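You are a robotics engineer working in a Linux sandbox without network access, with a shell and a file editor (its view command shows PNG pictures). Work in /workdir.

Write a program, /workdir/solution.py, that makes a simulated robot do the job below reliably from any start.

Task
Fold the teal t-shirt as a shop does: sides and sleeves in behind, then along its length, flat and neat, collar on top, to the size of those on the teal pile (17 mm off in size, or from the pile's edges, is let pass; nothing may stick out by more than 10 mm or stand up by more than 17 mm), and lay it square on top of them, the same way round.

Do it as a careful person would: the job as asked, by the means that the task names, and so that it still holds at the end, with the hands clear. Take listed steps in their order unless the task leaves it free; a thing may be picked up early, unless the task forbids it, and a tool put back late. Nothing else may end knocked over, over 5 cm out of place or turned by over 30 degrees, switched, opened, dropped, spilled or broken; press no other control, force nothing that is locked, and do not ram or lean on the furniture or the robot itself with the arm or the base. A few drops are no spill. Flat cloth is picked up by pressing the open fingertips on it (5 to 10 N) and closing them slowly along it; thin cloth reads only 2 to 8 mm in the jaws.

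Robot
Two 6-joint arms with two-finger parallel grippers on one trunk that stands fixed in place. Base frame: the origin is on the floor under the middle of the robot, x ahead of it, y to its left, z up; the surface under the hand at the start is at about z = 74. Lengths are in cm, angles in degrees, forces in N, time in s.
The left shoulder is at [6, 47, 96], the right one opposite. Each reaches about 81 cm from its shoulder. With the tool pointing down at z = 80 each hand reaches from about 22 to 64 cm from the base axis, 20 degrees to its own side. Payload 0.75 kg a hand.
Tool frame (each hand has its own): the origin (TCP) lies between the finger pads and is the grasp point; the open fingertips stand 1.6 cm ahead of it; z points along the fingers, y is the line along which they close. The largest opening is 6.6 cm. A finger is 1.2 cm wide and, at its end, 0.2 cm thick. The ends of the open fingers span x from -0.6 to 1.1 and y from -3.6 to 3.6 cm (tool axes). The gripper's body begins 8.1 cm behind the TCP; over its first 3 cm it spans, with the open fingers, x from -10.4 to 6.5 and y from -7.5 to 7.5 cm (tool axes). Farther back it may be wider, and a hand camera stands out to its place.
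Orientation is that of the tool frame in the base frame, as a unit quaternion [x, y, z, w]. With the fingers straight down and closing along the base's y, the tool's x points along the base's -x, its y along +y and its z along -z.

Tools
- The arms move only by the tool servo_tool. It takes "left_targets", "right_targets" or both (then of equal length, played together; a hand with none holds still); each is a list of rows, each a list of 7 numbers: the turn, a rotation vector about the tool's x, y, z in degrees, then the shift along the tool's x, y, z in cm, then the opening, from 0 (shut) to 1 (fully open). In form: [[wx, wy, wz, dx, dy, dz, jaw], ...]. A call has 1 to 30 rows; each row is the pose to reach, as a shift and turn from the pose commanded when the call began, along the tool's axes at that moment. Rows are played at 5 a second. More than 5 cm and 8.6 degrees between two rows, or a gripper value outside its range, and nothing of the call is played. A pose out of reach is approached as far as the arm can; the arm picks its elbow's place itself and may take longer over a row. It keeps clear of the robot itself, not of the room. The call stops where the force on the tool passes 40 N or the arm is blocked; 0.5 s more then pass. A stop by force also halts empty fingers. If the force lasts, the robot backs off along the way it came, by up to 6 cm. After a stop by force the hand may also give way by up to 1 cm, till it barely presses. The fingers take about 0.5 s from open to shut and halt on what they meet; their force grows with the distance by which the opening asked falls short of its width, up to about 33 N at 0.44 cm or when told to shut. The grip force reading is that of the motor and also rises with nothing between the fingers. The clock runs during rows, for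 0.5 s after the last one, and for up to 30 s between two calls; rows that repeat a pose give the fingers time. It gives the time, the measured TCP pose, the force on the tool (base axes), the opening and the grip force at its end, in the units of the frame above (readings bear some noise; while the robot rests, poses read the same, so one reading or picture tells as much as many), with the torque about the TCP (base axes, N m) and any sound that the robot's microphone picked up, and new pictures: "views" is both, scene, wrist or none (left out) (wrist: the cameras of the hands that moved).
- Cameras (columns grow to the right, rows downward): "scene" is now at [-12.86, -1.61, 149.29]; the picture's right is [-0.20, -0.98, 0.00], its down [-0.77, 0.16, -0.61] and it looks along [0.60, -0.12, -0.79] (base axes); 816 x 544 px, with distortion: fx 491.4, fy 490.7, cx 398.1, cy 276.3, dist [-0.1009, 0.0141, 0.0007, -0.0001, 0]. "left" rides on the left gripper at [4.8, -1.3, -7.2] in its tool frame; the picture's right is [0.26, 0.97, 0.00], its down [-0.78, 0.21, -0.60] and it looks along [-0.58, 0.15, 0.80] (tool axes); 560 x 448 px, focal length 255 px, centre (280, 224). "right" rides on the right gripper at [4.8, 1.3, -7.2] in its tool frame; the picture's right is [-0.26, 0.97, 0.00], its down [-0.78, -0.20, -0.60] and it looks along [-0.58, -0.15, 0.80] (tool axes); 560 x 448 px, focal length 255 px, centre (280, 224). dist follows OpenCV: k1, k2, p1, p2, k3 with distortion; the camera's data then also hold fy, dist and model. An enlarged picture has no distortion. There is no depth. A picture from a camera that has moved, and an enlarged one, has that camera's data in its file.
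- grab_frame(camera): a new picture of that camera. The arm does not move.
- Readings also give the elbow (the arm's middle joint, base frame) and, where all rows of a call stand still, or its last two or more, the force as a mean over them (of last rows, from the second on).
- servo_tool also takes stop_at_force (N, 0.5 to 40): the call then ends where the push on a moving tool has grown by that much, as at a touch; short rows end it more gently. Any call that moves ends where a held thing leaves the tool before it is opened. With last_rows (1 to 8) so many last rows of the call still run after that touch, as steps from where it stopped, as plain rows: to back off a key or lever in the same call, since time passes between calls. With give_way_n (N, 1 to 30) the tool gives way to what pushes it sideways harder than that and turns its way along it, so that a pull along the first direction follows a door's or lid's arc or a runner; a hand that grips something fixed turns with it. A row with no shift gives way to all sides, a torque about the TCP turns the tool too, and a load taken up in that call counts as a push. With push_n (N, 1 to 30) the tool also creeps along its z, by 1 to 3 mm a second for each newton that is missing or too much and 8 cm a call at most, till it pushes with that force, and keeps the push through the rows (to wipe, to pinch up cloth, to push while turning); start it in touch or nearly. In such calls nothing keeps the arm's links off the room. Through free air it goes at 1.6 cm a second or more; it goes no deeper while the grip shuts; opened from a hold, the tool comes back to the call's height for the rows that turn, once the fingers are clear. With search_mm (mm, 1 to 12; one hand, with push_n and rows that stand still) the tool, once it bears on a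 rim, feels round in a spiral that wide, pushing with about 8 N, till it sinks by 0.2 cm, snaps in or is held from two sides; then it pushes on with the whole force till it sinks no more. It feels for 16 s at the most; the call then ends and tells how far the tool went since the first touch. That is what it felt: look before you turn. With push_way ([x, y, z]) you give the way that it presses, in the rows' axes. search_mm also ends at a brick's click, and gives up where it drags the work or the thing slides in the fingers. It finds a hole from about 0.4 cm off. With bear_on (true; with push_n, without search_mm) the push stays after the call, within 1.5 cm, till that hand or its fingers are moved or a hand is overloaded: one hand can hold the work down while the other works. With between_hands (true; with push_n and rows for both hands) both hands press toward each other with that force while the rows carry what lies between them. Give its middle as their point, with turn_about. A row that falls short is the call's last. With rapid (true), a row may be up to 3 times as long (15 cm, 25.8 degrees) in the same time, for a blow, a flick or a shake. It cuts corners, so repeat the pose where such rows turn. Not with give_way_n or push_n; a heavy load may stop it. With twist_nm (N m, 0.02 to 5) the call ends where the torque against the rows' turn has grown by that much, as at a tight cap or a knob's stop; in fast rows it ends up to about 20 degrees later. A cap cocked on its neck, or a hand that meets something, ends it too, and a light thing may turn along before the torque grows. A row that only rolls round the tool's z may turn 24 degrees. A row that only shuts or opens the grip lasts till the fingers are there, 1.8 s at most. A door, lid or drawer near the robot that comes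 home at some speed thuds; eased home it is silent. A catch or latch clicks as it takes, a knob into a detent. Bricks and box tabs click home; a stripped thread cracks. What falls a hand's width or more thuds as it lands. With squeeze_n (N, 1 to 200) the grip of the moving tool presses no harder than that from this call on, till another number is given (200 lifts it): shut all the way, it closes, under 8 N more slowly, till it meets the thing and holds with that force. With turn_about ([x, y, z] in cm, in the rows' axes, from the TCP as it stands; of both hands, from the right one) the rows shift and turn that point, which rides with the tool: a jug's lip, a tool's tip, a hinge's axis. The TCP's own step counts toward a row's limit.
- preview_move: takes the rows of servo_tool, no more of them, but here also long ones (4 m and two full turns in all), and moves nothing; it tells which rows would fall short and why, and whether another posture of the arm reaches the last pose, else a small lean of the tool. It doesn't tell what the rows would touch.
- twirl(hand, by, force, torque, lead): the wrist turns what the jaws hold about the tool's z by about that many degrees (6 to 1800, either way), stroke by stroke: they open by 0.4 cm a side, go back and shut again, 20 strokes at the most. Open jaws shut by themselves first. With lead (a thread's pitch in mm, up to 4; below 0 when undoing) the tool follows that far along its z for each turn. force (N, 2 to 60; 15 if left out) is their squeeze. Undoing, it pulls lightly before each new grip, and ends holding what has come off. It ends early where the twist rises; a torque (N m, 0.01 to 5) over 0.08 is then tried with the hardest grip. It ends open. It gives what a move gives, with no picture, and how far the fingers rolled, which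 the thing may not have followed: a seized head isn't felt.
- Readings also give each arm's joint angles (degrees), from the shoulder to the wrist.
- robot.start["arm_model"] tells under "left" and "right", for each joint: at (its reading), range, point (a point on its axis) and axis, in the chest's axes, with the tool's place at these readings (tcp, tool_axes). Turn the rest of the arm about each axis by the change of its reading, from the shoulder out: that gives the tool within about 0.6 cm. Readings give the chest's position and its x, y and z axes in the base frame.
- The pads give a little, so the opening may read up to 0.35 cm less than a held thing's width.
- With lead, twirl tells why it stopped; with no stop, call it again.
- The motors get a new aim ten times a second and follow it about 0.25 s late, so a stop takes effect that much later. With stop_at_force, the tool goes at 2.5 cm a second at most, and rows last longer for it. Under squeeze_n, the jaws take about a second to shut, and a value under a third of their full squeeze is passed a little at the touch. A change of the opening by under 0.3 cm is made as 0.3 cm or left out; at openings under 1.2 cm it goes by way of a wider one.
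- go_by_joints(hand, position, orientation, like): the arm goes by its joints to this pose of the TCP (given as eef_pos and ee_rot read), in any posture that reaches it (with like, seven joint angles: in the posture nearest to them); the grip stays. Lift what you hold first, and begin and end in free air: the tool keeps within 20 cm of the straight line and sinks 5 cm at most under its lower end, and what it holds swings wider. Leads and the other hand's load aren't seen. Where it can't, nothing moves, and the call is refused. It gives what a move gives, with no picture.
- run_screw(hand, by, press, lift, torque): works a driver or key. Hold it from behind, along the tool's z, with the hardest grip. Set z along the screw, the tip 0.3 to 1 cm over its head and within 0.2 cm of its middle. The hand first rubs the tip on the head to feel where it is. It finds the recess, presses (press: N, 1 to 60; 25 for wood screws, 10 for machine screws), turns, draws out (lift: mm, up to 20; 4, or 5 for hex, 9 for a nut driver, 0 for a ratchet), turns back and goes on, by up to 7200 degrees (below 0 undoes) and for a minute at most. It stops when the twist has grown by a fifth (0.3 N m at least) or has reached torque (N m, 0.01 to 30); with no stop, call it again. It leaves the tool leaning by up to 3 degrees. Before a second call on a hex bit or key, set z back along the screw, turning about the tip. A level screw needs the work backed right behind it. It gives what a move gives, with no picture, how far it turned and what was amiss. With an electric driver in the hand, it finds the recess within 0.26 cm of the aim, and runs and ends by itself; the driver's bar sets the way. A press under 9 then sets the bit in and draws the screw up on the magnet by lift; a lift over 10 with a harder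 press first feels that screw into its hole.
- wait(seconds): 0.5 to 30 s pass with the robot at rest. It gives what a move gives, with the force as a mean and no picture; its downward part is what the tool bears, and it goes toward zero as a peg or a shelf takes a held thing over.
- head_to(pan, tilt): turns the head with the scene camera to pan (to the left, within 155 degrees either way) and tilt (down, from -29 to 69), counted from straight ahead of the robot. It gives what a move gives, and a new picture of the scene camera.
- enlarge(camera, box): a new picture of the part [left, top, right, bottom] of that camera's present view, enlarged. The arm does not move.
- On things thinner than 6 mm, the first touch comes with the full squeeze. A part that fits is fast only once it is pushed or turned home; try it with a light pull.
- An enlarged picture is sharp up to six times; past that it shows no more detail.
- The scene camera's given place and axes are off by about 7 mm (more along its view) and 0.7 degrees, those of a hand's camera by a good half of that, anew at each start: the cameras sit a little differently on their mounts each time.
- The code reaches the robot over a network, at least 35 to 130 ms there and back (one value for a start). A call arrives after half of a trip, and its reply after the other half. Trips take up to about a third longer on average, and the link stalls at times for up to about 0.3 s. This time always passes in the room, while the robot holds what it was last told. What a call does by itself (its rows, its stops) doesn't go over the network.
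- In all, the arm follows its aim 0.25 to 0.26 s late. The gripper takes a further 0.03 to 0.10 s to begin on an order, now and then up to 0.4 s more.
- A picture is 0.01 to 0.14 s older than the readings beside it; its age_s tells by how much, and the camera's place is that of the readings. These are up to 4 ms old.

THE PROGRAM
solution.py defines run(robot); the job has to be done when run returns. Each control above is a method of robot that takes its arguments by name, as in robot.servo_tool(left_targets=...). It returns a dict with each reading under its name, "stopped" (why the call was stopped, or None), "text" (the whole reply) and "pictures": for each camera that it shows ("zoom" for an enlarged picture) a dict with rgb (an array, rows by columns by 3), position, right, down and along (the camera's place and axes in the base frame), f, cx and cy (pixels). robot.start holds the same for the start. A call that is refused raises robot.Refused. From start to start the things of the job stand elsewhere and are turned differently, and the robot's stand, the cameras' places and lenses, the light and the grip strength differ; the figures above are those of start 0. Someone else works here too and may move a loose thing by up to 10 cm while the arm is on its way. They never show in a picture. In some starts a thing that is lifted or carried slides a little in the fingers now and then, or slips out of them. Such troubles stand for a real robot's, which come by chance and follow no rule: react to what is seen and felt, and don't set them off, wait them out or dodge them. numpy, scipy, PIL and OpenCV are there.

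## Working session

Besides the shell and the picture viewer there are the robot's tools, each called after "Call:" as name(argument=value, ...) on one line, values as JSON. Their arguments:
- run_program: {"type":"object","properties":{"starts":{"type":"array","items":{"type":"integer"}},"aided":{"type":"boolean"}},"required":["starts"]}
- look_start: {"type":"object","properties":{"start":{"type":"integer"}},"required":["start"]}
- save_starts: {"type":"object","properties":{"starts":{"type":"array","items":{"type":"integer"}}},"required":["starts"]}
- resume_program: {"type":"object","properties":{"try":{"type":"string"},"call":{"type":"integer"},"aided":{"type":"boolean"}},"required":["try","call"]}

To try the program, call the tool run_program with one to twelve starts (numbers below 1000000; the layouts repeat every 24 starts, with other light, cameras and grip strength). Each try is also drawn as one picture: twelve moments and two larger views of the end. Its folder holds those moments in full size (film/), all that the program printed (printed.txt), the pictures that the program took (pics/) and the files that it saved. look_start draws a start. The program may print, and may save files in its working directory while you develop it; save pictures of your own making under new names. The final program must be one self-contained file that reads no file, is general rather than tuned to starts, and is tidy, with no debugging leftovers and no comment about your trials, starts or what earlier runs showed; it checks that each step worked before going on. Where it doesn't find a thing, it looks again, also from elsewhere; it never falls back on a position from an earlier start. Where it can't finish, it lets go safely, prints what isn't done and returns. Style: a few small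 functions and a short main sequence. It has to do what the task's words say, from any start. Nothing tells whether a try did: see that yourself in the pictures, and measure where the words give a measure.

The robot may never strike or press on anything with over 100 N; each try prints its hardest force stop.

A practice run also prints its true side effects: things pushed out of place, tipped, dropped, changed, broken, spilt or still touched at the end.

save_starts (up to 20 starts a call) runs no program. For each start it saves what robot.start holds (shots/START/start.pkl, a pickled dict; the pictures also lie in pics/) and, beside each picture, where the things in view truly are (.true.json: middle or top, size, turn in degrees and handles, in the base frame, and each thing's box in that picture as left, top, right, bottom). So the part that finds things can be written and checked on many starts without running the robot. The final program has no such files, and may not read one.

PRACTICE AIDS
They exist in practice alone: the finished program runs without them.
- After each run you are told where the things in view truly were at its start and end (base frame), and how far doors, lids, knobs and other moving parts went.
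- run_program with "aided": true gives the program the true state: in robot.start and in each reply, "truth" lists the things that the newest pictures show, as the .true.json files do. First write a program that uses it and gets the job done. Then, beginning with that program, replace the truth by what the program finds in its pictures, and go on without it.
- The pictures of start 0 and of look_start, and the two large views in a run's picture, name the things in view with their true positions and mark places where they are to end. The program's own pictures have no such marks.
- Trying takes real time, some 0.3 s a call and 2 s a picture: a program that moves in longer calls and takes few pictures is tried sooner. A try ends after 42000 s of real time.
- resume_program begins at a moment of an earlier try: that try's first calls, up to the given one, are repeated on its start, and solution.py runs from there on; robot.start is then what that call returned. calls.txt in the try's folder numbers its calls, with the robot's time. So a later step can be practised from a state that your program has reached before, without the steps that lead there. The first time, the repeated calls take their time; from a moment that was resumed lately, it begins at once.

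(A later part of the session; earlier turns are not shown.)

```bash
cd /workdir; sed -n 1,420p dev/main.py
```

```text
"""Folds the teal t-shirt as a shop does and lays it square on the teal pile."""
import cv2
import numpy as np
from scipy.ndimage import map_coordinates
from scipy.optimize import least_squares
from scipy.spatial.transform import Rotation

TABLE = 74.0
SHOULDER = {"left": np.array([6.0, 47.0, 96.0]), "right": np.array([6.0, -47.0, 96.0])}
PARK = {"left": (24, 64, 112), "right": (24, -64, 112)}
HAND, TIP, JAW, REACH, FAST = 20.0, 1.6, 6.6, 58.5, 9.0
SCALE, FAR, NEAR, LEFT, RIGHT = 10, 92, 18, 66, -70
UP = np.array([0.0, 0.0, 1.0])
SIDE = {"left": 1, "right": -1}


class Trouble(Exception):
    """A step did not work out."""


def need(fine, otherwise):
    if not fine:
        raise Trouble(otherwise)


# ---------------------------------------------------------------- geometry

def norm(v):
    return np.linalg.norm(v, axis=-1)


def unit(v):
    return np.asarray(v, float) / (norm(v) + 1e-9)


def way(degrees):
    return np.array([np.cos(np.radians(degrees)), np.sin(np.radians(degrees))])


def angle(v):
    return np.degrees(np.arctan2(v[1], v[0]))


def wrap(degrees, period=360):
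    return (degrees + period / 2) % period - period / 2


def at(xy, height):
    return np.array([xy[0], xy[1], TABLE + height])


def turn(axis, degrees):
    return Rotation.from_rotvec(np.asarray(axis, float) * degrees, degrees=True).as_matrix()


def tool(yaw, lean=0.0):
    """Fingers down, closing across the direction yaw and leaning toward it."""
    return turn(UP, yaw) @ turn([0, -1, 0], lean) @ np.diag([-1.0, 1.0, -1.0])


def bearing(hand, p):
    return angle(np.asarray(p)[:2] - SHOULDER[hand][:2])


def within_reach(hand, tip, R):
    """The pose nearest to the one asked for that the arm reaches, by leaning the tool outward."""
    out = tip - SHOULDER[hand]
    far = min(norm(out), REACH + HAND + TIP - 0.3)
    out = unit(out)
    need = np.arccos(np.clip((far ** 2 + (HAND + TIP) ** 2 - REACH ** 2) / (2 * far * (HAND + TIP)), -1, 1))
    excess = np.arccos(np.clip(out @ R[:, 2], -1, 1)) - need
    if excess > 0:
        R = turn(unit(np.cross(R[:, 2], out)), np.degrees(excess)) @ R
    return SHOULDER[hand] + far * out, R


def leg(hand, start, goal):
    """The poses from one waypoint to the next, as a function of the fraction covered."""
    p, (q, Q) = start[0], within_reach(hand, np.asarray(goal[0], float), goal[1])
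    R, Q = turn(UP, -bearing(hand, p)) @ start[1], turn(UP, -bearing(hand, q)) @ Q
    spin = Rotation.from_matrix(R.T @ Q).as_rotvec(degrees=True)

    def pose(t):
        place = p + (q - p) * t
        return *within_reach(hand, place, turn(UP, bearing(hand, place)) @ R @ turn(spin, t)), goal[2]
    return pose


def give(hand, place, force):
    """How far the soft joints yield to a force on the fingertips."""
    out = np.append(place[:2] - SHOULDER[hand][:2], 0)
    axes = np.array([unit(out), np.cross(UP, unit(out)), UP])
    return axes @ force * [1 / 12, out @ out / 18000, out @ out / 40000] @ axes


def tilted(R, toward, degrees):
    """The orientation with the wrist leaning toward a direction, so that the fingers trail."""
    return turn(np.append(way(toward + 90), 0), degrees) @ R


def pinch_pose(hand, xy, out, tilt=0.0, facing=None, least=0):
    """A reachable orientation that closes nearly along the direction out, and the direction that it gets.

    The fingertips are level but for the tilt, which lowers the one on that side."""
    options = []
    for yaw in bearing(hand, xy) + np.arange(-88, 89, 2):
        closing = out + wrap(yaw + 90 - out, 180)
        for lean in range(least, 46, 2):
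            R = tilted(tool(yaw, lean), closing, tilt)
            if norm(at(xy, 0) - (HAND + TIP) * R[:, 2] - SHOULDER[hand]) < REACH - 0.4:
                backward = facing is not None and abs(wrap(closing + facing - yaw)) > 90
                options.append((abs(closing - out) + lean + 4 * max(0, lean - 28), R @ turn(UP, 180 * backward), closing))
                break
    need(options, "the cloth is out of reach")
    return min(options, key=lambda o: o[0])[1:]


# -------------------------------------------------------------------- arms

class Arms:
    """Moves the fingertips along waypoints (place, orientation, opening) in the base frame."""

    def __init__(self, robot):
        self.robot, self.reply = robot, robot.start
        self.offset = {h: np.zeros(3) for h in SHOULDER}
        self.aim = {h: (*self.pose(h), float(self.opening(h) > 1.5)) for h in SHOULDER}
        self.astray, self.closing = set(), {}

    def pose(self, hand):
        R = Rotation.from_quat(self.reply[hand + "_ee_rot"]).as_matrix()
        return self.reply[hand + "_eef_pos"] + TIP * R[:, 2] + self.offset[hand], R

    def place(self, hand):
        return self.aim[hand][0][:2]

    def opening(self, hand):
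        return self.reply[hand + "_opening"]

    def holds(self, hand):
        return self.aim[hand][2] == 0 and self.opening(hand) > 0.06

    def sample(self, paths, step):
        """Rows along the waypoints, each as long as the step and the servo allow."""
        rows, ts, most = [self.aim], np.linspace(0, 1, 41), max(7.6, 1.7 * step)
        for goals in zip(*paths.values()):
            legs = {h: leg(h, rows[-1][h], goal) for h, goal in zip(paths, goals)}
            cost = np.max([[max(norm(q - TIP * Q[:, 2] - p + TIP * R[:, 2]) / step,
                                np.degrees(Rotation.from_matrix(R.T @ Q).magnitude()) / most)
                            for (p, R, _), (q, Q, _) in zip(poses, poses[1:])]
                           for poses in ([pose(t) for t in ts] for pose in legs.values())], 0)
            spent = np.append(0, np.cumsum(cost + 1e-9))
            for t in np.interp(np.linspace(0, spent[-1], int(np.ceil(spent[-1])) + 1)[1:], spent, ts):
                rows.append({h: pose(t) for h, pose in legs.items()})
        return rows[1:]

    def move(self, paths, step=4.4, **options):
        """Plays the paths together; tells whether they ran to their end."""
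        rows = self.sample(paths, step)
        for i in range(0, len(rows), 30):
            targets = {}
            for h in paths:
                p, R, _ = self.aim[h]
                targets[h + "_targets"] = [
                    [*Rotation.from_matrix(R.T @ Q).as_rotvec(degrees=True).tolist(),
                     *(R.T @ (q - TIP * Q[:, 2] - p + TIP * R[:, 2])).tolist(), float(jaw)]
                    for q, Q, jaw in (row[h] for row in rows[i:i + 30])]
            self.reply = self.robot.servo_tool(**targets, rapid=step > 4.5, **options)
            self.aim.update(rows[i:i + 30][-1])
            log("move", self, paths)
            if self.reply["stopped"] or "short by" in self.reply["text"]:
                missed = any(norm(self.pose(h)[0] - self.aim[h][0]) > 4 for h in paths)
                self.aim.update({h: (*self.pose(h), self.aim[h][2]) for h in paths})
                self.astray.update(paths)
                if self.reply["stopped"] or missed:
                    return False
        return True

    def shifted(self, hand, by, jaw=None):
        p, R, now = self.aim[hand]
        return p + by, R, now if jaw is None else jaw

    def settle(self, *hands):
        """Makes up for the distance by which the hands trail their aims."""
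        self.move({h: [self.shifted(h, np.clip(self.aim[h][0] - self.pose(h)[0], -1.5, 1.5))] for h in hands})

    def park(self, *hands):
        """Takes the open hands out of the picture, by the joints where the aim is no longer known."""
        home = {h: (np.array(PARK[h], float), tool(bearing(h, PARK[h])), 1) for h in hands}
        rise = {h: (at(self.place(h), max(self.aim[h][0][2] - TABLE, 18)), self.aim[h][1], 1) for h in hands}
        self.move({h: [rise[h], home[h]] for h in hands}, step=FAST)
        for h in self.astray & set(hands):
            p, R, _ = home[h]
            try:
                self.reply = self.robot.go_by_joints(hand=h, position=(p - TIP * R[:, 2] - self.offset[h]).tolist(),
                                                     orientation=Rotation.from_matrix(R).as_quat().tolist())
            except self.robot.Refused:
                log("REFUSED park")
                continue
            self.aim[h] = home[h]
            self.astray.discard(h)

    def press(self, poses, force):
        """Sets the fingertips down at each hand's waypoint and presses them on with about that force."""
        self.move({h: [(at(self.place(h), max(self.aim[h][0][2] - TABLE, 14)), self.aim[h][1], jaw),
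                       (p + 13 * UP, R, jaw), (p + 8 * UP, R, jaw)] for h, (p, R, jaw) in poses.items()}, step=FAST)
        self.move({h: [(p + height * UP, R, jaw) for height in (4.5, 2.6, 1.8)] for h, (p, R, jaw) in poses.items()})
        soft = {h: give(h, p, UP)[2] for h, (p, _, _) in poses.items()}
        lag = {h: np.clip(self.pose(h)[0] - self.aim[h][0], [-2, -2, -2], [2, 2, 0.9]) for h in poses}
        self.move({h: [(p - lag[h] - force * soft[h] * UP, R, jaw)] for h, (p, R, jaw) in poses.items()}, step=1.8)
        for _ in range(3):
            lack = {h: force - self.reply[h + "_ft_force"][2] for h in poses}
            light = {h: [self.shifted(h, -(0.2 + min(lack[h], 6) * soft[h]) * UP)] for h in poses if lack[h] > 2.5}
            if light:
                self.move(light)

    def pinch(self, spots, force, opening=4.6, floor=0.0):
        """Pinches the cloth up between fingers that close on each hand's (place, direction)."""
        poses = {}
        for h, (xy, closing) in spots.items():
            R, self.closing[h] = pinch_pose(h, xy, closing)
            poses[h] = at(xy, floor + 0.25 + 1.1 * norm(R[:2, 2])), R, opening / JAW
        self.press(poses, force)
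        self.move({h: [self.shifted(h, 0, 0)] for h in spots})
        self.raise_grip({h: pose[0] for h, pose in poses.items()})

    def gather(self, spots, force, opening=4.8, tilt=0.0, floor=0.0, facing=None, leans=None):
        """Takes all layers of an edge: a finger pins each hand's place, the other sweeps in from its direction."""
        poses, sweep = {}, {}
        for h, (xy, out) in spots.items():
            R, self.closing[h] = pinch_pose(h, xy + way(out) * opening / 2, out, tilt, facing, leans[h] if leans else 0)
            sweep[h] = opening / 2 * np.sign(R[:2, 1] @ way(out))
            poses[h] = at(xy, floor + 0.3 + 1.1 * abs(R[2, 0])) + sweep[h] * R[:, 1], R, opening / JAW
        self.press(poses, force)
        self.move({h: [self.shifted(h, -t * sweep[h] * self.aim[h][1][:, 1] - give(h, self.aim[h][0], 4 * np.append(
            way(self.closing[h]), 0)), opening / JAW * jaw) for t, jaw in ((0.2, 0.9), (0.5, 0.6), (0.8, 0.28), (0.9, 0))]
            for h in spots})
        self.raise_grip({h: at(xy, floor + 0.5) for h, (xy, _) in spots.items()})

    def raise_grip(self, places):
        self.move({h: [(p + height * UP, self.aim[h][1], 0) for height in (1.0, 2.5)] for h, p in places.items()})

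    def carry(self, paths, step=4.4):
        """Plays the paths with cloth in the hands, and makes sure that it is still there."""
        need(self.move(paths, step) and all(map(self.holds, paths)), "the cloth slipped out, or an arm was stopped")

    def release(self, *hands, toward=None, stroke=3.0):
        """Lets go and leaves; a held edge is stroked over in the direction given for its hand."""
        on = {h: np.append(way(toward[h]), 0) if h in (toward or {}) else np.zeros(3) for h in hands}
        self.move({h: [self.shifted(h, by, 0.45) for by in (0, 0.1 * on[h], stroke / 2 * on[h], stroke * on[h] + UP,
                                                          stroke * on[h] + 7 * UP)] for h in hands})
        self.park(*hands)

    def upright(self, hand, xy, spin=0.0, toward=0.0, lean=0.0):
        """The hand's orientation at xy, turned by spin, and leaning toward a direction as far as it may."""
        yaw, ahead = angle(self.aim[hand][1][:2, 1]) - 90 + spin, bearing(hand, xy)
        lean = np.clip(min(norm(xy - SHOULDER[hand][:2]) / 2.2, 2.8 * (xy[0] - 25)), 0, lean)
        return tilted(tool(ahead + np.clip(wrap(yaw - ahead), -155, 155)), toward, lean)


# ------------------------------------------------------------------ camera

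def project(picture, points):
    seen = (np.asarray(points, float) - picture["position"]) @ np.array(
        [picture["right"], picture["down"], picture["along"]]).T
    x, y = seen[..., 0] / seen[..., 2], seen[..., 1] / seen[..., 2]
    k1, k2 = picture.get("dist", (0, 0))[:2]
    r = x * x + y * y
    gain = picture["f"] * (1 + k1 * r + k2 * r * r)
    return np.stack([gain * x + picture["cx"], gain * y + picture["cy"]], -1)


def corrected(picture, error):
    axes = np.array([picture["right"], picture["down"], picture["along"]])
    right, down, along = Rotation.from_rotvec(error[:3], degrees=True).as_matrix() @ axes
    return dict(picture, position=picture["position"] + error[3:6] @ axes, right=right, down=down, along=along)


def teal(rgb):
    r, g, b = cv2.GaussianBlur(rgb, (3, 3), 0).astype(np.float32).transpose(2, 0, 1)
    return ((g + b) * 0.39 - r > 4) & (b > 0.7 * g) & (b < 1.25 * g)


def to_table(pixels):
    return np.array([FAR, LEFT]) - np.asarray(pixels, float)[..., ::-1] / SCALE


def to_map(xy):
    return (np.array([FAR, LEFT]) - np.asarray(xy, float))[..., ::-1] * SCALE


def find_fingertips(picture, tips):
    """The pixels of both open fingertips, near where they are expected."""
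    rgb = cv2.GaussianBlur(picture["rgb"], (3, 3), 0)
    grey = rgb.max(2)
    body = np.percentile(grey[~teal(rgb)], 8)
    dark = (grey < body + 0.4 * (np.percentile(grey, 90) - body)) & ~teal(rgb)
    dark = cv2.morphologyEx(dark.astype(np.uint8), cv2.MORPH_OPEN, np.ones((2, 2)))
    _, labels, stats, _ = cv2.connectedComponentsWithStats(dark)
    points = np.argwhere(np.isin(labels, np.flatnonzero(stats[:, 4] > 1500)[1:]))[:, ::-1].astype(float)
    expected = project(picture, tips)
    gap = expected[1] - expected[0]
    down = unit(project(picture, tips[0] - UP) - expected[0])
    u, v = np.linalg.solve(np.array([gap, down]).T, (points - expected[0]).T)
    best = None
    for shift in np.arange(-0.5, 0.5, 0.01):
        sides = [np.flatnonzero((np.abs(u - k - shift) < 0.04) & (v < 0.7 * norm(gap))) for k in (0, 1)]
        if all(len(s) for s in sides):
            ends = [s[v[s] > v[s].max() - 2.5] for s in sides]
            depth = min(v[e].mean() for e in ends) + 0.3 * max(v[e].mean() for e in ends)
            if best is None or depth > best[0]:
                best = depth, np.array([points[e].mean(0) for e in ends])


class Eye:
    """The head camera, matched to the arms by looking at their fingertips."""

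    def __init__(self, robot):
        self.robot, self.error, self.pan = robot, np.zeros(12), None
        self.turn_to(0)

    def turn_to(self, pan):
        if pan != self.pan:
            self.pan, self.scene = pan, self.robot.head_to(pan=pan, tilt=50)["pictures"]["scene"]

    def picture(self, points):
        """An enlarged picture that takes in these points."""
        pixels = project(corrected(self.scene, self.error), points)
        box = np.clip([pixels.min(0), pixels.max(0)], 0, self.scene["rgb"].shape[1::-1]).ravel()
        reply = self.robot.enlarge(camera="scene", box=box.tolist())
        self.reply = reply  # dev
        return corrected(reply["pictures"]["zoom"], self.error)

    def views(self):
        """The table from straight above, SCALE pixels to the centimetre: seen straight ahead, then from other sides."""
        xy = to_table(np.stack(np.meshgrid(np.arange((LEFT - RIGHT) * SCALE), np.arange((FAR - NEAR) * SCALE)), -1))
        for pan in (0, -20, 20):
            self.turn_to(pan)
            picture = self.picture([at((x, y), 0) for x in (22, 88) for y in (-62, 62)])
            pixels = project(picture, np.dstack([xy, np.full(xy.shape[:2], TABLE + 0.3)])).astype(np.float32)
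            yield cv2.remap(picture["rgb"], pixels[..., 0], pixels[..., 1], cv2.INTER_LINEAR)

    def raised(self, outline, height):
        """Where an outline in such a view truly lies if it is that high above the table."""
        camera = corrected(self.scene, self.error)["position"]
        return outline + (camera[:2] - outline) * (height - 0.3) / (camera[2] - TABLE)

    def calibrate(self, arms):
        sights = []
        for hand, places in (("left", [(33, 42), (60, 44), (52, 19), (33, 9)]),
                             ("right", [(31, 0), (56, -24), (38, -38)])):
            for xy in places:
                R = tool(angle(np.subtract(xy, self.scene["position"][:2])))
                arms.move({hand: [(at(xy, 14), R, 1), (at(xy, 9), R, 1), (at(xy, 9), R, 1)]})
                p, R = arms.pose(hand)
                tips = np.array([p + R @ [0.9, side * (arms.opening(hand) / 2 + 0.1), 0] for side in (-1, 1)])
                picture = self.picture([p + [a, b, 0] for a in (-5, 5) for b in (-9, 9)])
                found = find_fingertips(picture, tips)
                if found is not None:
                    sights.append((hand, tips, picture, found))
            arms.park(hand)

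        def misfit(e):
            gaps = [(project(corrected(picture, e), tips + (e[6:9] if hand == "left" else e[9:])) - found).ravel()
                    * 90 / picture["f"] / 0.2 for hand, tips, picture, found in sights]
            return np.concatenate(gaps + [e / np.repeat([1.5, 1.5, 0.4, 0.4], 3)])

        need(len(sights) > 3, "the fingertips cannot be seen")
        self.error = least_squares(misfit, self.error, loss="soft_l1").x
        dump("cal", sights, self.error, misfit(self.error))
        for hand, offset in (("left", self.error[6:9]), ("right", self.error[9:])):
            arms.offset[hand] = offset * [1, 1, 0]
            arms.aim[hand] = arms.shifted(hand, arms.offset[hand])


def outlines(mask, least=60):
    mask = cv2.morphologyEx(mask.astype(np.uint8), cv2.MORPH_OPEN, np.ones((5, 5)))
    found = cv2.findContours(mask, cv2.RETR_EXTERNAL, cv2.CHAIN_APPROX_NONE)[0]
    return [to_table(c[:, 0]) for c in sorted(found, key=cv2.contourArea, reverse=True)
            if cv2.contourArea(c) > least * SCALE ** 2]


def area(outline):
    return cv2.contourArea(np.float32(outline))


def filled(outline, grow=0.0):
    mask = np.zeros(((FAR - NEAR) * SCALE, (LEFT - RIGHT) * SCALE), np.uint8)
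    pixels = [np.int32(np.round(to_map(outline)))]
    cv2.fillPoly(mask, pixels, 1)
    if grow:
        cv2.polylines(mask, pixels, True, 1, int(2 * grow * SCALE))
    return mask > 0


def squareness(outline):
    return area(outline) / np.prod(cv2.minAreaRect(np.float32(outline))[1])


def pieces(mask):
    """The outlines of the teal things, even where two of them touch."""
    parts = outlines(mask, 150)
    if len(parts) == 1:
        mask = filled(parts[0])
        depth = cv2.distanceTransform(mask.astype(np.uint8), cv2.DIST_L2, 5)
        for core in np.arange(1, 9, 0.25):
            cores = outlines(depth > core * SCALE, 2)
            if len(cores) > 1:
                a, b = (cv2.distanceTransform(np.uint8(~filled(c)), cv2.DIST_L2, 5) for c in cores[:2])
                parts = outlines(mask & (a < b))[:1] + outlines(mask & (a > b))[:1]
                break
    return parts


def inward(outline, point):
    return unit(outline[norm(outline - point) < 4.5].mean(0) - point)


# ------------------------------------------------------------------- shirt
```

```bash
cd /workdir; sed -n 420,760p dev/main.py
```

```text
HALF = np.array([(0, -1.0), (2.8, -0.7), (5, 0), (6, -1.1), (14, -3.7), (20, -7.2), (25.2, -10.6), (19.8, -19.3),
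                 (16.4, -17.7), (16.3, -43.5), (0, -43.5)])
WIDTH, LENGTH, PILE, LADEN = 18.6, 22.4, 4.2, 9.4


def along(half, step=0.5):
    """Evenly spaced points round a shape given by its right half, and its outward normals there."""
    polygon, points, normals = np.vstack([half, half[-2:0:-1] * [-1, 1]]), [], []
    for a, b in zip(polygon, np.roll(polygon, -1, 0)):
        count = max(1, int(norm(b - a) / step))
        points.extend(a + (b - a) * (np.arange(count)[:, None] + 0.5) / count)
        normals.extend([way(angle(b - a) + 90)] * count)
    return np.array(points), np.array(normals)


EDGE, NORMALS = along(HALF)
YOKE = (EDGE[:, 1] > -9) & (EDGE[:, 0] > -8) & (EDGE[:, 0] < 14)
SLEEVE = (EDGE[:, 1] > -19.4) & (EDGE[:, 0] > 16.5) & (NORMALS[:, 0] > 0)
CORNER = norm(EDGE - HALF[-2]) < 10


class Frame:
    """Places on a flat thing: across it to the right, and along it toward its collar."""

    def __init__(self, origin, heading):
        self.origin, self.heading = np.array(origin, float), heading
        self.axes = np.array([way(heading - 90), way(heading)])

    def __call__(self, *place):
        return self.origin + np.squeeze(place) @ self.axes

    def local(self, xy):
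        return (xy - self.origin) @ self.axes.T


def edge_distance(outline):
    """Distance from the outline, negative inside, as a function of places on the table."""
    mask = np.uint8(filled(outline))
    field = (cv2.distanceTransform(1 - mask, cv2.DIST_L2, 5) - cv2.distanceTransform(mask, cv2.DIST_L2, 5)) / SCALE
    return lambda xy: map_coordinates(field, np.moveaxis(to_map(xy), -1, 0)[::-1], order=1, mode="nearest")


def refit(outline, frame, points, normals):
    """The frame moved so that these points of the shape lie on the outline, and which of them then do."""
    distance = edge_distance(outline)

    def gaps(frame):
        place, out = frame(points), 0.5 * normals @ frame.axes
        return np.where(distance(place + out) - distance(place - out) > 0.6, distance(place), 9)

    for slack in (2.5, 1.5, 1.0):
        near = points[np.abs(gaps(frame)) < slack]
        if len(near) > 5:
            start = np.array([*frame.origin, frame.heading])
            best = least_squares(lambda v: np.append(distance(Frame(v[:2], v[2])(near)), 0.1 * (v - start)), start,
                                 loss="soft_l1", f_scale=0.3, diff_step=1e-3).x
            frame = Frame(best[:2], best[2])
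    return frame, np.abs(gaps(frame)) < 0.9


def match(outline, part, guess, shift, spin):
    """The frame near the guess in which this part of the shirt's edge follows the outline, and the share that does."""
    points, normals, distance = EDGE[part], NORMALS[part], edge_distance(outline)
    anchor = points[norm(points - points.mean(0)).argmin()]
    away = norm(outline[::4] - guess(anchor))
    places, best = outline[::4][away < max(shift, away.min() + 1)], (np.inf,)
    for heading in guess.heading + np.arange(-spin, spin + 1, 3):
        frame = Frame((0, 0), heading)
        cost = sum(np.minimum(abs(distance(places[:, None] + frame(points - depth * normals - anchor)) + depth), 1.2)
                   for depth in (0, 1.2)).mean(1)
        if cost.min() < best[0]:
            best = cost.min(), Frame(places[cost.argmin()] - frame(anchor), heading)
    frame, on_edge = refit(outline, best[1], points, normals)
    return frame, on_edge.mean()


def seams(view):
    """How much darker than its surroundings each pixel is."""
    grey = np.log(view[..., 1:].mean(2).astype(np.float32) + 5)
    return cv2.GaussianBlur(grey, (0, 0), 4) - cv2.GaussianBlur(grey, (0, 0), 1.2)


def neckline(view, frame):
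    """How clearly the deep neckline of the front shows."""
    t = np.linspace(-0.95, 0.95, 40)
    arc, dark = np.stack([6 * np.sin(t), -1.2 - 5.8 * np.cos(t)], -1), seams(view)
    return max(np.median(map_coordinates(dark, to_map(frame(arc + [a, b])).T[::-1], order=1))
               for a in np.arange(-0.8, 0.9, 0.2) for b in np.arange(-1, 1.1, 0.1))


def rim(local, across):
    """How far a shape reaches forward at these places across it."""
    return np.array([max(local[abs(local[:, 0] - u) < 0.3, 1], default=0) for u in across])


def rectangle(outline, heading=None):
    """The middle of a folded shirt, headed as near to the heading as it lies, or else toward its collar's notch."""
    middle, _, side = cv2.minAreaRect(np.float32(outline))
    if heading is not None:
        return Frame(middle, heading + wrap(side - heading, 90))

    def notch(frame):
        ends = rim(frame.local(outline), np.arange(-7, 7.1, 0.5))
        return min(ends[:9].max(), ends[-9:].max()) - ends[10:19].min()
    return max((Frame(middle, wrap(side + 90 * k)) for k in range(4)), key=notch)


class FlatShirt:
    """How the yoke, the far sleeve and the far hem corner of a spread shirt lie."""

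    def __init__(self, view, outline):
        whole, _ = match(outline, YOKE | SLEEVE, Frame((43, 41), 84), 16, 24)
        self.top, top = match(outline, YOKE, whole, 4, 9)
        self.low, low = match(outline, CORNER, whole, 16, 39)
        self.sleeve, sleeve = match(outline, SLEEVE, self.top, 7, 21)
        corner = self.top.local(self.low(HALF[-2]))
        self.outline, self.face_up = outline, neckline(view, self.top) > 0.026
        self.spread = top > 0.72 and low > 0.72 and norm(corner - HALF[-2]) < 15 and corner[1] < -35.5
        self.neat = (min(top, low, sleeve) > 0.8 and abs(self.low.heading - self.top.heading) < 11
                     and area(outline) > 1070 and self.top.local(outline)[:, 0].min() > -12.5)
        log("flat", self.top.origin, np.array([self.top.heading, self.low.heading, self.sleeve.heading, top, low, sleeve]), corner - HALF[-2], "face %.3f" % neckline(view, self.top), "umin %.1f" % self.top.local(outline)[:, 0].min(), self.spread, self.neat)


def breadth(local, side, rows):
    """How far a shape reaches out to one side at these places along it."""
    return rim(local[:, ::-1] * [1, side], rows)


class Strip:
    """The shirt with both sides folded in: its frame, which begins at the collar, and its size."""

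    def __init__(self, outline, heading):
        frame = Frame(outline.mean(0), heading)
        for _ in range(2):
            local = frame.local(outline)
            rows = np.arange(local[:, 1].min() + 3.5, local[:, 1].max() - 4)
            (b, near), (c, far) = (np.polyfit(rows, side * breadth(local, side, rows), 1) for side in (-1, 1))
            frame = Frame(frame((near + far) / 2, 0), frame.heading - np.degrees(np.arctan((b + c) / 2)))
        self.frame = Frame(frame(0, frame.local(outline)[:, 1].max()), frame.heading)
        self.local = local = self.frame.local(outline)
        self.width, self.length = far - near, np.median(rim(-local, np.arange(-6, 7)))
        bulge = abs(local[:, 0]) - self.width / 2 - 0.7 * ((local[:, 0] > 0) & (local[:, 1] > -10))
        self.neat = 17 < self.width < 20.2 and self.length > 41.3 and bulge.max() < 1.6
        log("strip", self.frame.origin, np.array([self.frame.heading, self.length, self.width, bulge.max()]), self.neat, breadth(local, -1, -np.arange(3, 43, 3)).round(1), breadth(local, 1, -np.arange(3, 43, 3)).round(1))

    def collar_end(self):
        """Points on the outline of the collar end, and their outward normals."""
        points = self.local[::5]
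        normals = (np.roll(points, -2, 0) - np.roll(points, 2, 0))[:, ::-1] * [1, -1]
        normals *= np.sign(np.sum(normals * (points - points.mean(0)))) / (norm(normals)[:, None] + 1e-9)
        return points[points[:, 1] > -11], normals[points[:, 1] > -11]


# ------------------------------------------------------------------- scene

class Scene:
    """The arms, the camera, and the shirt and the pile as they were last seen."""

    def __init__(self, robot, arms):
        self.arms, self.eye, self.height = arms, Eye(robot), PILE
        self.eye.calibrate(arms)
        for view in self.eye.views():
            found = sorted(pieces(teal(view))[:2], key=squareness)
            if len(found) == 2:
                self.shirt, self.pile_outline = found
                self.pile = self.home = rectangle(self.eye.raised(self.pile_outline, PILE / 2))
                dump("start", view, found, self.eye.error, self.eye.scene["position"], self.eye.reply.get("truth"), robot.start.get("truth"))
                log("home", self.home.origin, self.home.heading, self.eye.error)
                return
        raise Trouble("the shirt and the pile cannot be told apart")

    def spot_pile(self, mask, guess, square):
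        """Takes note of the pile if it shows whole near the guess."""
        for seen in outlines(mask, 360):
            outline = self.eye.raised(seen, self.height / 2)
            frame = rectangle(outline, guess.heading)
            log("  pile?", frame.origin, np.array([frame.heading, area(outline), squareness(outline)]))
            if area(outline) < 320 + 35 * self.height and squareness(outline) > square:
                if norm(frame.origin - guess.origin) < 15:
                    self.pile, self.pile_outline = frame, seen
                    return True
        return False

    def find_pile(self, guess):
        for view in self.eye.views():
            mask = teal(view)
            if self.spot_pile(mask, guess, 0.8) or self.spot_pile(mask & ~filled(self.shirt, 0.8), guess, 0.75):
                return self.pile
        raise Trouble("the pile cannot be made out")

    def look(self, height=0.3):
        """The outline of the shirt beside the pile. The pile's place follows where someone else puts it."""
        for self.view in self.eye.views():
            mask, was = teal(self.view), self.pile
            if not self.arms.holds("right") and self.spot_pile(mask, was, 0.87) and was is self.home:
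                self.home = self.pile
            if norm(self.pile.origin - was.origin) > 1.5: log("PILE MOVED", self.pile.origin - was.origin)  # dev
            mask &= ~filled(self.pile_outline, 0.7)
            mask &= ~filled(self.pile_outline, 3) | (cv2.morphologyEx(np.uint8(mask), cv2.MORPH_OPEN, np.ones((18, 18))) > 0)
            for self.shirt in outlines(mask)[:1]:
                note(self)  # dev
                return self.eye.raised(self.shirt, height)
        raise Trouble("the shirt cannot be seen")

    def look_at_both(self):
        """The outline of the pile together with the shirt that lies on it."""
        for self.view in self.eye.views():
            for self.shirt in sorted(outlines(teal(self.view), 300), key=lambda o: norm(o - self.pile.origin).min())[:1]:
                note(self)  # dev
                return self.eye.raised(self.shirt, 0.6)
        raise Trouble("the shirt cannot be seen")

    def take(self, grip, spots, **options):
        """Grips the shirt at each hand's (place, direction); after a miss, deeper and more firmly."""
        for force in (7, 9.5, 12):
            grip(spots, force, **options)
            spots = {h: (xy + unit(self.shirt.mean(0) - xy), closing)
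                     for h, (xy, closing) in spots.items() if not self.arms.holds(h)}
            if not spots:
                return
            log("MISS", list(spots))
            self.arms.move({h: [self.arms.shifted(h, by * UP, 0.7) for by in (0, 6)] for h in spots})
        raise Trouble("the fingers miss the cloth")


# -------------------------------------------------------------------- pile

ASIDE, STATION = Frame((42, -21), -90), Frame((38.8, -9.2), -90)


def pushing_pose(xy, toward, facing):
    """The right hand's waypoint for a push: leaning back, so that the flare of the fingers clears the top."""
    lean = np.clip(3 * (xy[0] - 27) / max(way(toward)[0], 0.1), 0, 22)
    return *within_reach("right", at(xy, 1.6), tilted(tool(toward + facing), toward + 180, lean)), 0.85


def pushed(middle, heading, push, t, back=0.0):
    """The pile's middle (a complex number) and heading part way through a push, and the place of the fingertips."""
    side, ahead, slip, curve = push
    depth = np.where(side % 180, WIDTH, LENGTH) / 2 + 0.5
    half_way, now = (np.exp(1j * np.radians(heading + side + k * t * ahead * curve)) for k in (0.5, 1))
    middle = middle + t * ahead * (1 - 1j * slip) * half_way
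    return middle, heading + t * ahead * curve, middle - now * (depth + back + 1j * (1.6 * curve - depth * slip))


def plan_push(pile, goal, weight, limit, tall):
    """The first of the fewest pushes that bring the pile to the goal, with the fingertips to the right of the limit.

    A degree counts as that weight in centimetres. The hand must not have to lean over a tall pile."""
    pushes = np.array([(side, ahead, slip, curve) for side in (0, 90, 180, 270)
                       for ahead in (1.5, 2.7, 4, 5.5, 7, 9, 11, 14, 18, 23) for slip in (-0.15, 0, 0.15)
                       for curve in (-2.7, -1.4, -0.6, 0, 0.6, 1.4, 2.7) if slip * curve > -0.3]).T
    middle, heading, first = np.array([complex(*pile.origin)]), np.array([pile.heading]), None
    best = norm(pile.origin - goal.origin) + abs(pile.heading - goal.heading) * weight - 0.3, None
    lowest = min(-38, pile.origin[1] - 1, goal.origin[1] - 1)
    for count in range(4):
        fine = True
        for t, back in ((0, 3), (0.5, 0), (1, 0)):
            there, turned, tips = pushed(middle[:, None], heading[:, None], pushes, t, back)
            cos, sin = abs(np.cos(np.radians(turned))), abs(np.sin(np.radians(turned)))
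            out = tips - complex(*SHOULDER["right"][:2])
            reach = 64 + 6 * np.cos(np.radians(turned + pushes[0]) - np.angle(out)) if tall and not back else 69.5
            fine &= (abs(out) < reach) & (tips.real > 26) & (tips.imag < limit)
            if t:
                fine &= ((there.real - 11.4 * cos - 9.4 * sin > 23) & (there.imag > lowest)
                         & (there.imag + 11.4 * sin + 9.4 * cos < limit + 4))
        origin, choice = np.nonzero(fine)
        middle, heading, first = there[fine], turned[fine], choice if first is None else first[origin]
        cost = abs(middle - complex(*goal.origin)) + abs(heading - goal.heading) * weight + 0.9 * count
        order = np.argsort(cost)[:6000]
        cells = np.round(np.c_[middle.real / 3, middle.imag / 3, heading / 12][order])
        keep = order[np.sort(np.unique(cells, axis=0, return_index=True)[1])[:250]]
        if len(keep) and cost[keep[0]] < best[0]:
            best = cost[keep[0]], pushes[:, first[keep[0]]]
        middle, heading, first = middle[keep], heading[keep], first[keep]
    return best[1]


def push_pile(arms, pile, push):
    """Makes the push with the right hand's open fingers, and tells where the pile should then lie."""
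    stages = [pushed(complex(*pile.origin), pile.heading, push, t, back)
              for t, back in ((0, 3), *((t, 0) for t in np.linspace(0, 1, 6)), (1, 2.5))]
    tips = [(np.array([tip.real, tip.imag]), heading + push[0]) for _, heading, tip in stages]
    facing = 180 * (abs(wrap(tips[4][1] - bearing("right", tips[4][0]))) > 90)
    path = [pushing_pose(xy, toward, facing) for xy, toward in tips]
    p, R, jaw = path[0]
    arms.move({"right": [(p + 15 * UP, R, jaw), (p + 6 * UP, R, jaw)]}, step=FAST)
    arms.move({"right": path[:-1]}, step=3)
    arms.move({"right": path[-1:]})
    arms.park("right")
    return Frame((stages[-1][0].real, stages[-1][0].imag), stages[-1][1])


def slide_pile(scene, goal, cm, degrees, limit):
    """Pushes the pile to within so much of the goal if pushes can; tells how many times that much it is then off."""
    pile = scene.find_pile(scene.pile)
    for left in range(12, -1, -1):
        off = max(norm(pile.origin - goal.origin) / cm, abs(pile.heading - goal.heading) / degrees)
        push = plan_push(pile, goal, cm / degrees, limit, scene.height > PILE) if off > 1 and left else None
        log("pile", pile.origin, round(pile.heading, 1), "off %.2f" % off, push)
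        if push is None:
            return off
        scene.pile = push_pile(scene.arms, pile, push)
        log("expect", scene.pile.origin, round(scene.pile.heading, 1))
        pile = scene.find_pile(scene.pile)


# --------------------------------------------------------------- spreading

def end_of(outline, hand, score):
    """A spot for a pinch across that end of the cloth which scores highest of those in the hand's reach."""
    within = (norm(outline - SHOULDER[hand][:2]) < 72) & (outline[:, 0] > 25.5)
    end = outline[np.where(within, score, -np.inf).argmax()]
    into = inward(outline, end)
    return np.maximum(end + 2.6 * into, [26.5, -np.inf]), angle(into) + 90


def drag(arms, start, end):
    """Lets the shirt hang from the left hand over the start and lays it out from there to the end."""
    top = at(start, 54), tool(bearing("left", start), 45), 0
    low = end - 8 * unit(np.subtract(end, start))
    arms.carry({"left": [arms.shifted("left", 12 * UP), top, top]})
    arms.carry({"left": [(at(low, 6), tool(bearing("left", low), 10), 0), (at(end, 2.5), tool(bearing("left", end)), 0)]})


def lay(arms, top, end, height, span, drop):
    """Lets the shirt hang between both hands and lays it down toward the robot, its other face up.

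    Top and end are the right hand's x and y, and the direction to the left hand."""
    top, end, was = np.array(top, float), np.array(end, float), angle(arms.place("left") - arms.place("right"))
    log("span", span, norm(arms.place("left") - arms.place("right")))

    def pose(hand, t, z):
        *right, line = top + t * (end - top)
        xy = right + span * way(line) * (hand == "left")
        return at(xy, z), arms.upright(hand, xy, wrap(line - was), line + 90, 18), 0

    up = {h: [arms.shifted(h, 10 * UP)] + 2 * [pose(h, 0, height)] for h in SIDE}
    down = {h: [pose(h, 0.04, height - drop), pose(h, 0.86, 4.5), pose(h, 1, 1.5)] for h in SIDE}
    arms.carry(up)
```

```bash
cd /workdir; sed -n 760,1050p dev/main.py; cat dev/aids.txt dev/variants.txt dev/build.py
```

```text
    arms.carry(up)
    arms.carry(down, 3.6)


def make_room(scene):
    """Draws the shirt out on the left of the table and slides the pile aside; returns the shirt's free end."""
    arms = scene.arms
    if scene.height > PILE:
        scene.take(arms.pinch, {"left": (scene.pile(-2, -7), 0)}, floor=PILE + 0.6)
        scene.height = PILE
    else:
        outline = scene.look()
        scene.take(arms.pinch, {"left": end_of(outline, "left", -norm(outline - SHOULDER["left"][:2]))})
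    drag(arms, (62, 50), (31, 10))
    arms.release("left")
    scene.look()
    need(slide_pile(scene, ASIDE, 3.3, 12, 7) < 1.8, "the pile does not go aside")
    outline = scene.look()
    return end_of(outline, "left", norm(outline - [31, 10]))


def spread(scene):
    """Stretches the shirt from a sleeve to the opposite hem corner, then lays it flat by its far side."""
    arms = scene.arms
    if scene.height > PILE or scene.pile is scene.home or norm(scene.pile.origin - ASIDE.origin) > 6:
        spot = make_room(scene)
    else:
        outline = scene.look()
        spot = end_of(outline, "left", outline[:, 0] - 20 * (outline[:, 1] < 8))
    scene.take(arms.pinch, {"left": spot})
    drag(arms, (33, -3), (52, 50))
    outline = scene.look()
    scene.take(arms.pinch, {"right": end_of(outline, "right", norm(outline - [52, 50]))})
    lay(arms, (62, -1, 90), (29, 0, 86), 36, norm(arms.place("left") - arms.place("right")) + 2, 0)
    arms.release("left")
    yoke, share = match(scene.look(), YOKE | SLEEVE, Frame((50, 37), 41), 11, 12)
    log("diag", yoke.origin, yoke.heading, share)
    need(share > 0.7 and yoke.heading > 29, "the shirt does not open")
    scene.take(arms.pinch, {"left": (yoke(12, -4.8), yoke.heading - 90)})
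    turn_over(arms)


def turn_over(arms):
    """Lays the shirt, which is held by a shoulder and a hem corner, on its other face."""
    gap = norm(arms.place("left") - arms.place("right"))
    lay(arms, (65, -3, 73), (27.5, 2, 81), 42, min(max(gap + 1, 35), gap + 5), 3)
    arms.release(*SIDE)


# ----------------------------------------------------------------- folding

FOLD, HEM = 8.8, np.array([13.5, -41.6])


def fold_over(arms, goals, toward, lean, floor):
    """Carries what each hand holds over an arch to its (place, spin, height of the arch)."""
    paths = {h: [] for h in goals}
    for h, (goal, spin, arch) in goals.items():
        for degrees in (40, 90, 135, 180):
            t = (1 - way(degrees)[0]) / 2
            xy = arms.place(h) + (goal - arms.place(h)) * t
            height = max(2.5 * (degrees < 90), arch * way(degrees)[1] + (floor + 0.6) * t)
            paths[h].append((at(xy, height), arms.upright(h, xy, spin * t, toward, lean * t), 0))
    arms.carry(paths, 2.8)
    arms.settle(*goals)


def fold_first_side(scene, shirt):
    """Hangs the shirt by the line of its fold, so that the side falls in behind, and lays it face down."""
    arms, top, low = scene.arms, shirt.top, shirt.low
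    scene.take(arms.gather, {"right": (low(HEM), low.heading - 90)})
    scene.take(arms.pinch, {"left": (top(8.9, -3.9), top.heading - 90)})
    gap = norm(arms.place("left") - arms.place("right"))
    lay(arms, (65, -3, 72), (26, 1, 78.5), 41, np.clip(gap + 0.7, 38.4, 39), 5)
    skew = wrap(arms.closing["right"] - low.heading + 90)
    goal = arms.pose("right")[0][:2] + (2 * (HEM[0] - FOLD) + 1.4, 0)
    fold_over(arms, {"right": (goal, 2 * skew, 4.5)}, 0, 10, 0.6)
    arms.release(*SIDE, toward={"left": 180, "right": 0})


def fold_second_side(scene, shirt):
    """Folds the far hem corner and sleeve over a line that lies the pile's width from the first fold."""
    arms, low, sleeve = scene.arms, shirt.low, shirt.sleeve
    body, rows = Frame(shirt.top.origin, angle(shirt.top.origin - low(0, -43.5))), np.arange(-40, -7)
    first = np.polyfit(rows, -breadth(body.local(shirt.outline), -1, rows), 1)
    shoulder, hem = (body(max(np.polyval(first, v) + WIDTH - 0.3, least), v) for v, least in ((-8, 8.6), (-40, 7)))
    line = Frame(shoulder, angle(shoulder - hem))
    log("first fold", np.polyval(first, [-8, -40]), breadth(body.local(shirt.outline), -1, rows[::3]).round(1))
    cuff = sleeve(20.1, -13.5), sleeve.heading - 122
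    if V["sleeve"] == 1: cuff = sleeve(20, -14), line.heading - 90  # dev
    scene.take(arms.gather, {"right": (low(HEM), low.heading - 90), "left": cuff})
    goals = {}
    for h in SIDE:
        u, v = line.local(arms.place(h))
        spin = np.clip(2 * wrap(line.heading - 90 - arms.closing[h]), -90, 90)
        goals[h] = line(1 - u, v), spin, u + 1 if h == "right" else 4.5
        if V["sleeve"] == 1: goals[h] = line(1 - u, v), spin, u + 1  # dev
        if V["sleeve"] == 3 and h == "left": goals[h] = line(-0.5 - u, v + 1), spin, 5.5  # dev
    fold_over(arms, goals, line.heading + 90, 25, 1.0)
    arms.release(*SIDE, toward=dict.fromkeys(SIDE, line.heading + 90))
    return line.heading


def fold_sides(scene):
    """Folds both sides in behind, turning the shirt over where it lies the wrong way up or untidily."""
    folded = False
    for _ in range(6):
        outline = scene.look()
        shirt = FlatShirt(scene.view, outline)
        need(shirt.spread, "the shirt does not lie flat")
        if shirt.face_up:
            fold_first_side(scene, shirt)
        elif folded and shirt.neat:
            heading = fold_second_side(scene, shirt)
            strip = Strip(scene.look(0.6), heading)
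            close_up(scene, strip.frame(0, -21), "strip", 1.35)  # dev
            need(strip.neat or V["lenient"], "the sides are not folded neatly")
            return strip
        else:
            scene.take(scene.arms.pinch, {"right": (shirt.low(14.3, -41.5), shirt.low.heading - 90),
                                          "left": (shirt.top(12, -4.8), shirt.top.heading - 90)})
            turn_over(scene.arms)
        folded = shirt.face_up
    raise Trouble("the sides do not fold")


# ----------------------------------------------------------- onto the pile

OVERHANG = 37.4


def line_up(scene, strip):
    """Slides the strip under open fingertips into line with the station, and the pile up to its hem."""
    arms, start = scene.arms, strip.frame
    goal, poses, paths = Frame(STATION(0.3, -17 - strip.length), STATION.heading + 180), {}, {}
    spots = {"left": (0, -3.6), "right": (0, 5 - strip.length)}
    for h, spot in spots.items():
        R, _ = pinch_pose(h, max(start(spot), goal(spot), key=lambda xy: norm(xy - SHOULDER[h][:2])), start.heading - 90)
        poses[h] = at(start(spot), 0.25 + 1.1 * norm(R[:2, 2])), R, 0.5
    arms.press(poses, 7)
    for h, spot in spots.items():
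        by = np.append(goal(spot) - start(spot), 0)
        lag = give(h, poses[h][0], 5 * unit(by)) + np.append(0.2 * SIDE[h] * way(goal.heading), 0)
        R = turn(UP, goal.heading - start.heading) @ poses[h][1]
        paths[h] = [(arms.aim[h][0] + by + then, R, 0.5) for then in (lag, 2 * UP, 7 * UP)]
    arms.move({h: path[:1] for h, path in paths.items()}, step=2)
    arms.move({h: path[1:] for h, path in paths.items()})
    arms.park(*SIDE)
    strip = Strip(scene.look(0.6), goal.heading)
    need(strip.length > 40.5 and norm(strip.frame.origin - goal.origin) < 4, "the shirt does not slide")
    slide_pile(scene, ASIDE, 4, 12, -1)
    need(slide_pile(scene, STATION, 1.6, 4.5, 2) < 2.2, "the pile does not go up to the shirt")
    close_up(scene, scene.pile(0, -10), "station", 1.3)  # dev
    return strip


def take_edges(scene, frame, spots, leans, floor):
    """Gathers both side edges of the strip, each at its hand's (distance from the middle, place along it)."""
    spots = {h: (frame(SIDE[h] * (u - 2.7), v), frame.heading - 90 * SIDE[h]) for h, (u, v) in spots.items()}
    scene.take(scene.arms.gather, spots, tilt=-1, floor=floor, facing=-90, leans=leans)
    log("held at", {h: frame.local(scene.arms.pose(h)[0][:2]) for h in SIDE})


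def draw_hem_onto_pile(scene, strip):
    """Draws the hem end so far onto the pile that the rest, folded over, will just cover it."""
    arms, pile, frame, back = scene.arms, scene.pile, strip.frame, scene.pile.heading + 180
    edge = {h: np.median(breadth(strip.local, side, np.arange(2, 6) - strip.length)) for h, side in SIDE.items()}
    take_edges(scene, frame, {h: (edge[h], 2.6 - strip.length) for h in SIDE}, dict.fromkeys(SIDE, 16), 0)
    held, end = {h: arms.aim[h][1] for h in SIDE}, strip.length - OVERHANG - 2.6

    def paths(*stops):
        return {h: [(at(Frame(xy, heading)(side * (edge[h] - 1.9), 0), PILE + height),
                     tilted(turn(UP, wrap(heading - frame.heading)) @ held[h], heading - 90 * side, 10), 0)
                    for xy, heading, height in stops] for h, side in SIDE.items()}

    arms.carry(paths((frame(0, 0.6 - strip.length), frame.heading, 5), (pile(0, -11), back, 6),
                     (pile(0, end - 8), back, 4.5)), 2.6)
    tail, rows = Frame(pile.origin, back).local(scene.look_at_both()), np.arange(25, 34)
    off = np.median(breadth(tail, 1, rows) - breadth(tail, -1, rows)) / 2
    back += np.clip(np.degrees(off / (21 + end)), -6, 6)
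    log("tail off", off)
    arms.carry(paths((pile(0, end - 4.5), back, 3.2), (pile(0, end), back, 1.6)), 2.2)
    arms.settle(*SIDE)
    arms.release(*SIDE, toward={h: back - 90 * side for h, side in SIDE.items()})


def side_hold(out, side, pitch, roll):
    """A hand at the side edge of a strip: fingers pitched down and inward, and rolled as the held end turns over."""
    return tilted(tool(out - 90), out, 90 - pitch) @ turn(UP, -side * roll)


def fold_collar_over(scene, strip):
    """Takes both shoulders and folds the collar half over the hem half, face up."""
    arms, pile, back, half = scene.arms, scene.pile, scene.pile.heading + 180, strip.width / 2 - 0.15
    outline = scene.look_at_both()
    close_up(scene, pile(0, -12), "drawn", 1.3)  # dev
    local = Frame(pile.origin, back).local(outline)
    yoke, share = refit(outline, Frame(pile(0, -rim(local, np.arange(-7, 8)).max()), back), *strip.collar_end())
    log("yoke", pile.local(yoke.origin), yoke.heading - back, share.mean())
    need(share.mean() > 0.7 and norm(pile.local(yoke.origin) + [0, OVERHANG]) < 4.5, "the hem did not come onto the pile")
    depths, ends = np.arange(6.25, 9.1, 0.25), {"left": 13.2, "right": 12.5}
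    far = {"left": [norm(pile(1.2 - half, ends["left"] - v) - SHOULDER["left"][:2]) > 74.4 for v in depths[:-1]],
           "right": [norm(yoke(-half, -v) - SHOULDER["right"][:2]) > 71.3 for v in depths[:-1]]}
    depth = {h: depths[sum(far[h])] for h in SIDE}
    log("depth", depth)
    take_edges(scene, yoke, {h: (half, -depth[h]) for h in SIDE}, {"left": 0, "right": 26}, 0.2)

    def pose(h, ahead, height, inset, pitch, lean, roll):
        side = SIDE[h]
        R = tilted(side_hold(back - 90 * side, side, pitch + lean / 2 * (side > 0), roll), back, lean * (side < 0))
        return at(pile(side * (inset - half), ahead), PILE + height), R, 0

    def path(h):
        arch = [(OVERHANG - 13.6 - depth[h]) * way(degrees) for degrees in (25, 63, 94, 126)]
        end, short = ends[h] - depth[h], 11 * (h == "right")
        return [pose(h, -11.4 - arch[0][0], arch[0][1], 2.1, 78, 0, 20), pose(h, -11.4 - arch[1][0], arch[1][1], 1.7, 64, 0, 65),
                pose(h, -11.4 - arch[2][0], arch[2][1], 1.4, 58, 8, 100), pose(h, -11.4 - arch[3][0], arch[3][1], 1.2, 60, 20, 135),
                pose(h, end - 1.5, 5.8, 1.1, 64, 30, 170 - short), pose(h, end, 2.4, 1.1, 66, 34, 180 - short)]

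    arms.carry({h: path(h) for h in SIDE}, 2.5)
    scene.height = LADEN
    arms.settle(*SIDE)
    arms.release(*SIDE, toward={h: back - 90 * side for h, side in SIDE.items()}, stroke=2.6)


def pat_fold(scene):
    """Presses the corners of the fold flat."""
    arms, pile = scene.arms, scene.pile
    for u in (7, -7):
        R, _ = pinch_pose("right", pile(u, -9.3), pile.heading - 90)
        arms.press({"right": (at(pile(u, -9.3), PILE + 1.2), R, 0.4)}, 9)
        arms.move({"right": [arms.shifted("right", 6 * UP)]})
    arms.park("right")


def check_result(scene):
    """Makes sure that the shirt lies on the pile with nothing hanging out."""
    outline = scene.look_at_both()
    verdict(scene, outline)  # dev


# -------------------------------------------------------------------- main

ATTEMPTS, PATIENCE = 16, 900


def let_go(arms):
    """Puts down on the table whatever the hands still hold, and clears them away."""
    for hand, other, xy in (("right", "left", (38, 12)), ("left", "right", (42, 28))):
        if arms.holds(hand) and not arms.holds(other) and arms.aim[hand][0][2] > TABLE + 10:
            arms.move({hand: [(at(xy, 9), tool(bearing(hand, xy)), 0)]})
        if norm(arms.place(hand) - PARK[hand][:2]) > 5:
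            arms.release(hand)


def fold_shirt(scene):
    """Tries from the start till the shirt lies folded on the pile; tells what kept it from that otherwise."""
    for _ in range(ATTEMPTS):
        try:
            spread(scene)
            strip = line_up(scene, fold_sides(scene))
            draw_hem_onto_pile(scene, strip)
            fold_collar_over(scene, strip)
            check_result(scene)  # dev
            pat_fold(scene)
            return check_result(scene)
        except (Trouble, scene.arms.robot.Refused) as trouble:
            log("TROUBLE", trouble)
            let_go(scene.arms)
            undone = f"The shirt is not folded onto the pile: {trouble}."
        if scene.arms.reply["time"] > PATIENCE or overdue(scene):
            break
    return undone


def run(robot):
    arms = Arms(robot)
    try:
        arms.park(*SIDE)
        scene = Scene(robot, arms)
        undone = fold_shirt(scene)
        print(undone or "The shirt lies folded on the pile.")
        need(slide_pile(scene, scene.home, 2.8, 15, 20) < 1.7, "the pile is not back in its place")
        verdict(scene, scene.look_at_both())  # dev
    except (Trouble, robot.Refused) as trouble:
        let_go(arms)
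        print(f"Not done: {trouble}.")
import os, pickle, time, inspect
START = int(os.getcwd().split('start')[-1].split('_')[0]) if 'start' in os.getcwd() else -1
T0 = time.time(); LOG = open('log.txt', 'w'); N = [0]; NOW = [0]
np.set_printoptions(suppress=True, linewidth=200, precision=2)
def log(*a):
    if a and isinstance(a[0], str) and a[0] == 'move':
        arms = a[1]; r = arms.reply; s = f"  t={r['time']:.1f}"; NOW[0] = r['time']
        for h in a[2]:
            p, R = arms.pose(h); q, Q, j = arms.aim[h]
            s += f" | {h[0]} {np.round(q-[0,0,74],1)} e{np.round(p-q,1)} lean{np.degrees(np.arccos(np.clip(-Q[2,2],-1,1))):.0f} F{np.round(r[h+'_ft_force']).astype(int)} T{np.round(r[h+'_ft_torque'],2)} o{r[h+'_opening']:.2f} g{r[h+'_gripper_force']:.0f}"
        extra = [l for l in r['text'].split('\n') if not l.startswith(('time', 'left_', 'right_', 'chest', 'head', 'left joints', 'right joints'))]
        print(s, *extra, file=LOG, flush=True)
    else: print(f'[{time.time()-T0:.0f}|{NOW[0]:.0f}]', *a, file=LOG, flush=True)
def dump(tag, *a):
    N[0] += 1; name = f'{N[0]:02d}_{tag}'
    if isinstance(a[0], np.ndarray) and a[0].ndim == 3:
        cv2.imwrite(name + '.png', a[0][..., ::-1]); a = a[1:]
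    pickle.dump(a, open(name + '.pkl', 'wb')); return name
def truth(rep, name='teal t-shirt'):
    ts = [t for t in rep.get('truth', []) if (t['name'] == name if name != 'folded' else name in t['name'])]
    return max(ts, key=lambda t: t.get('centre', [0, 0, 0])[2]) if ts else None
def note(scene):
    tag = inspect.stack()[2].function; t = truth(scene.eye.reply)
    log('look', dump(tag, scene.view, scene.shirt, t, scene.pile.origin, scene.pile.heading, truth(scene.eye.reply, 'folded')), 'area', round(area(scene.shirt)), 'top_z', t and t['top_z'])
def close_up(scene, c, tag, r=1):
    p = scene.eye.picture([at(c + [a * r, b * r], z) for a in (-16, 16) for b in (-18, 18) for z in (0, 6)]); t = truth(scene.eye.reply); P = scene.pile; f = truth(scene.eye.reply, 'folded')
    name = dump('z_' + tag, p['rgb'], {k: v for k, v in p.items() if k != 'rgb'}, t, P.origin, P.heading, f)
    if f: log(name, 'true pile', f['centre'], f['yaw'] + 90, 'seen', P.origin, P.heading)
    if t and tag != 'strip': log(name, 'TRUE', t['top_z'], P.local(np.array(t['corners'])[:, :2]).round(1).tolist(), P.local(np.array(t['neck'][:2])), P.local(np.array(t['own_corners'])[:, :2]).round(1).tolist())
def verdict(scene, outline): close_up(scene, scene.pile.origin, 'laid', .9)
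def overdue(scene): return time.time() - T0 > V['real']
exec(VARIANTS)
V = dict(sleeve=(1, 2, 3)[START % 3], lenient=True, real=4500)
log('variant', V)
import sys,re
s=open('/workdir/dev/main.py').read()
if sys.argv[1:]==['final']:
    out=[l for l in s.split('\n') if not l.strip().startswith(('log(','dump(')) and not l.endswith('# dev')]
    s='\n'.join(out).replace(' or overdue(scene)','').replace(' or V["lenient"]','')
else:
    a=open('/workdir/dev/aids.txt').read().replace('exec(VARIANTS)',open('/workdir/dev/variants.txt').read())
    s=s.replace('class Trouble(',a+'\n\nclass Trouble(',1)
open('/workdir/solution.py','w').write(s); compile(s,'s','exec')
```

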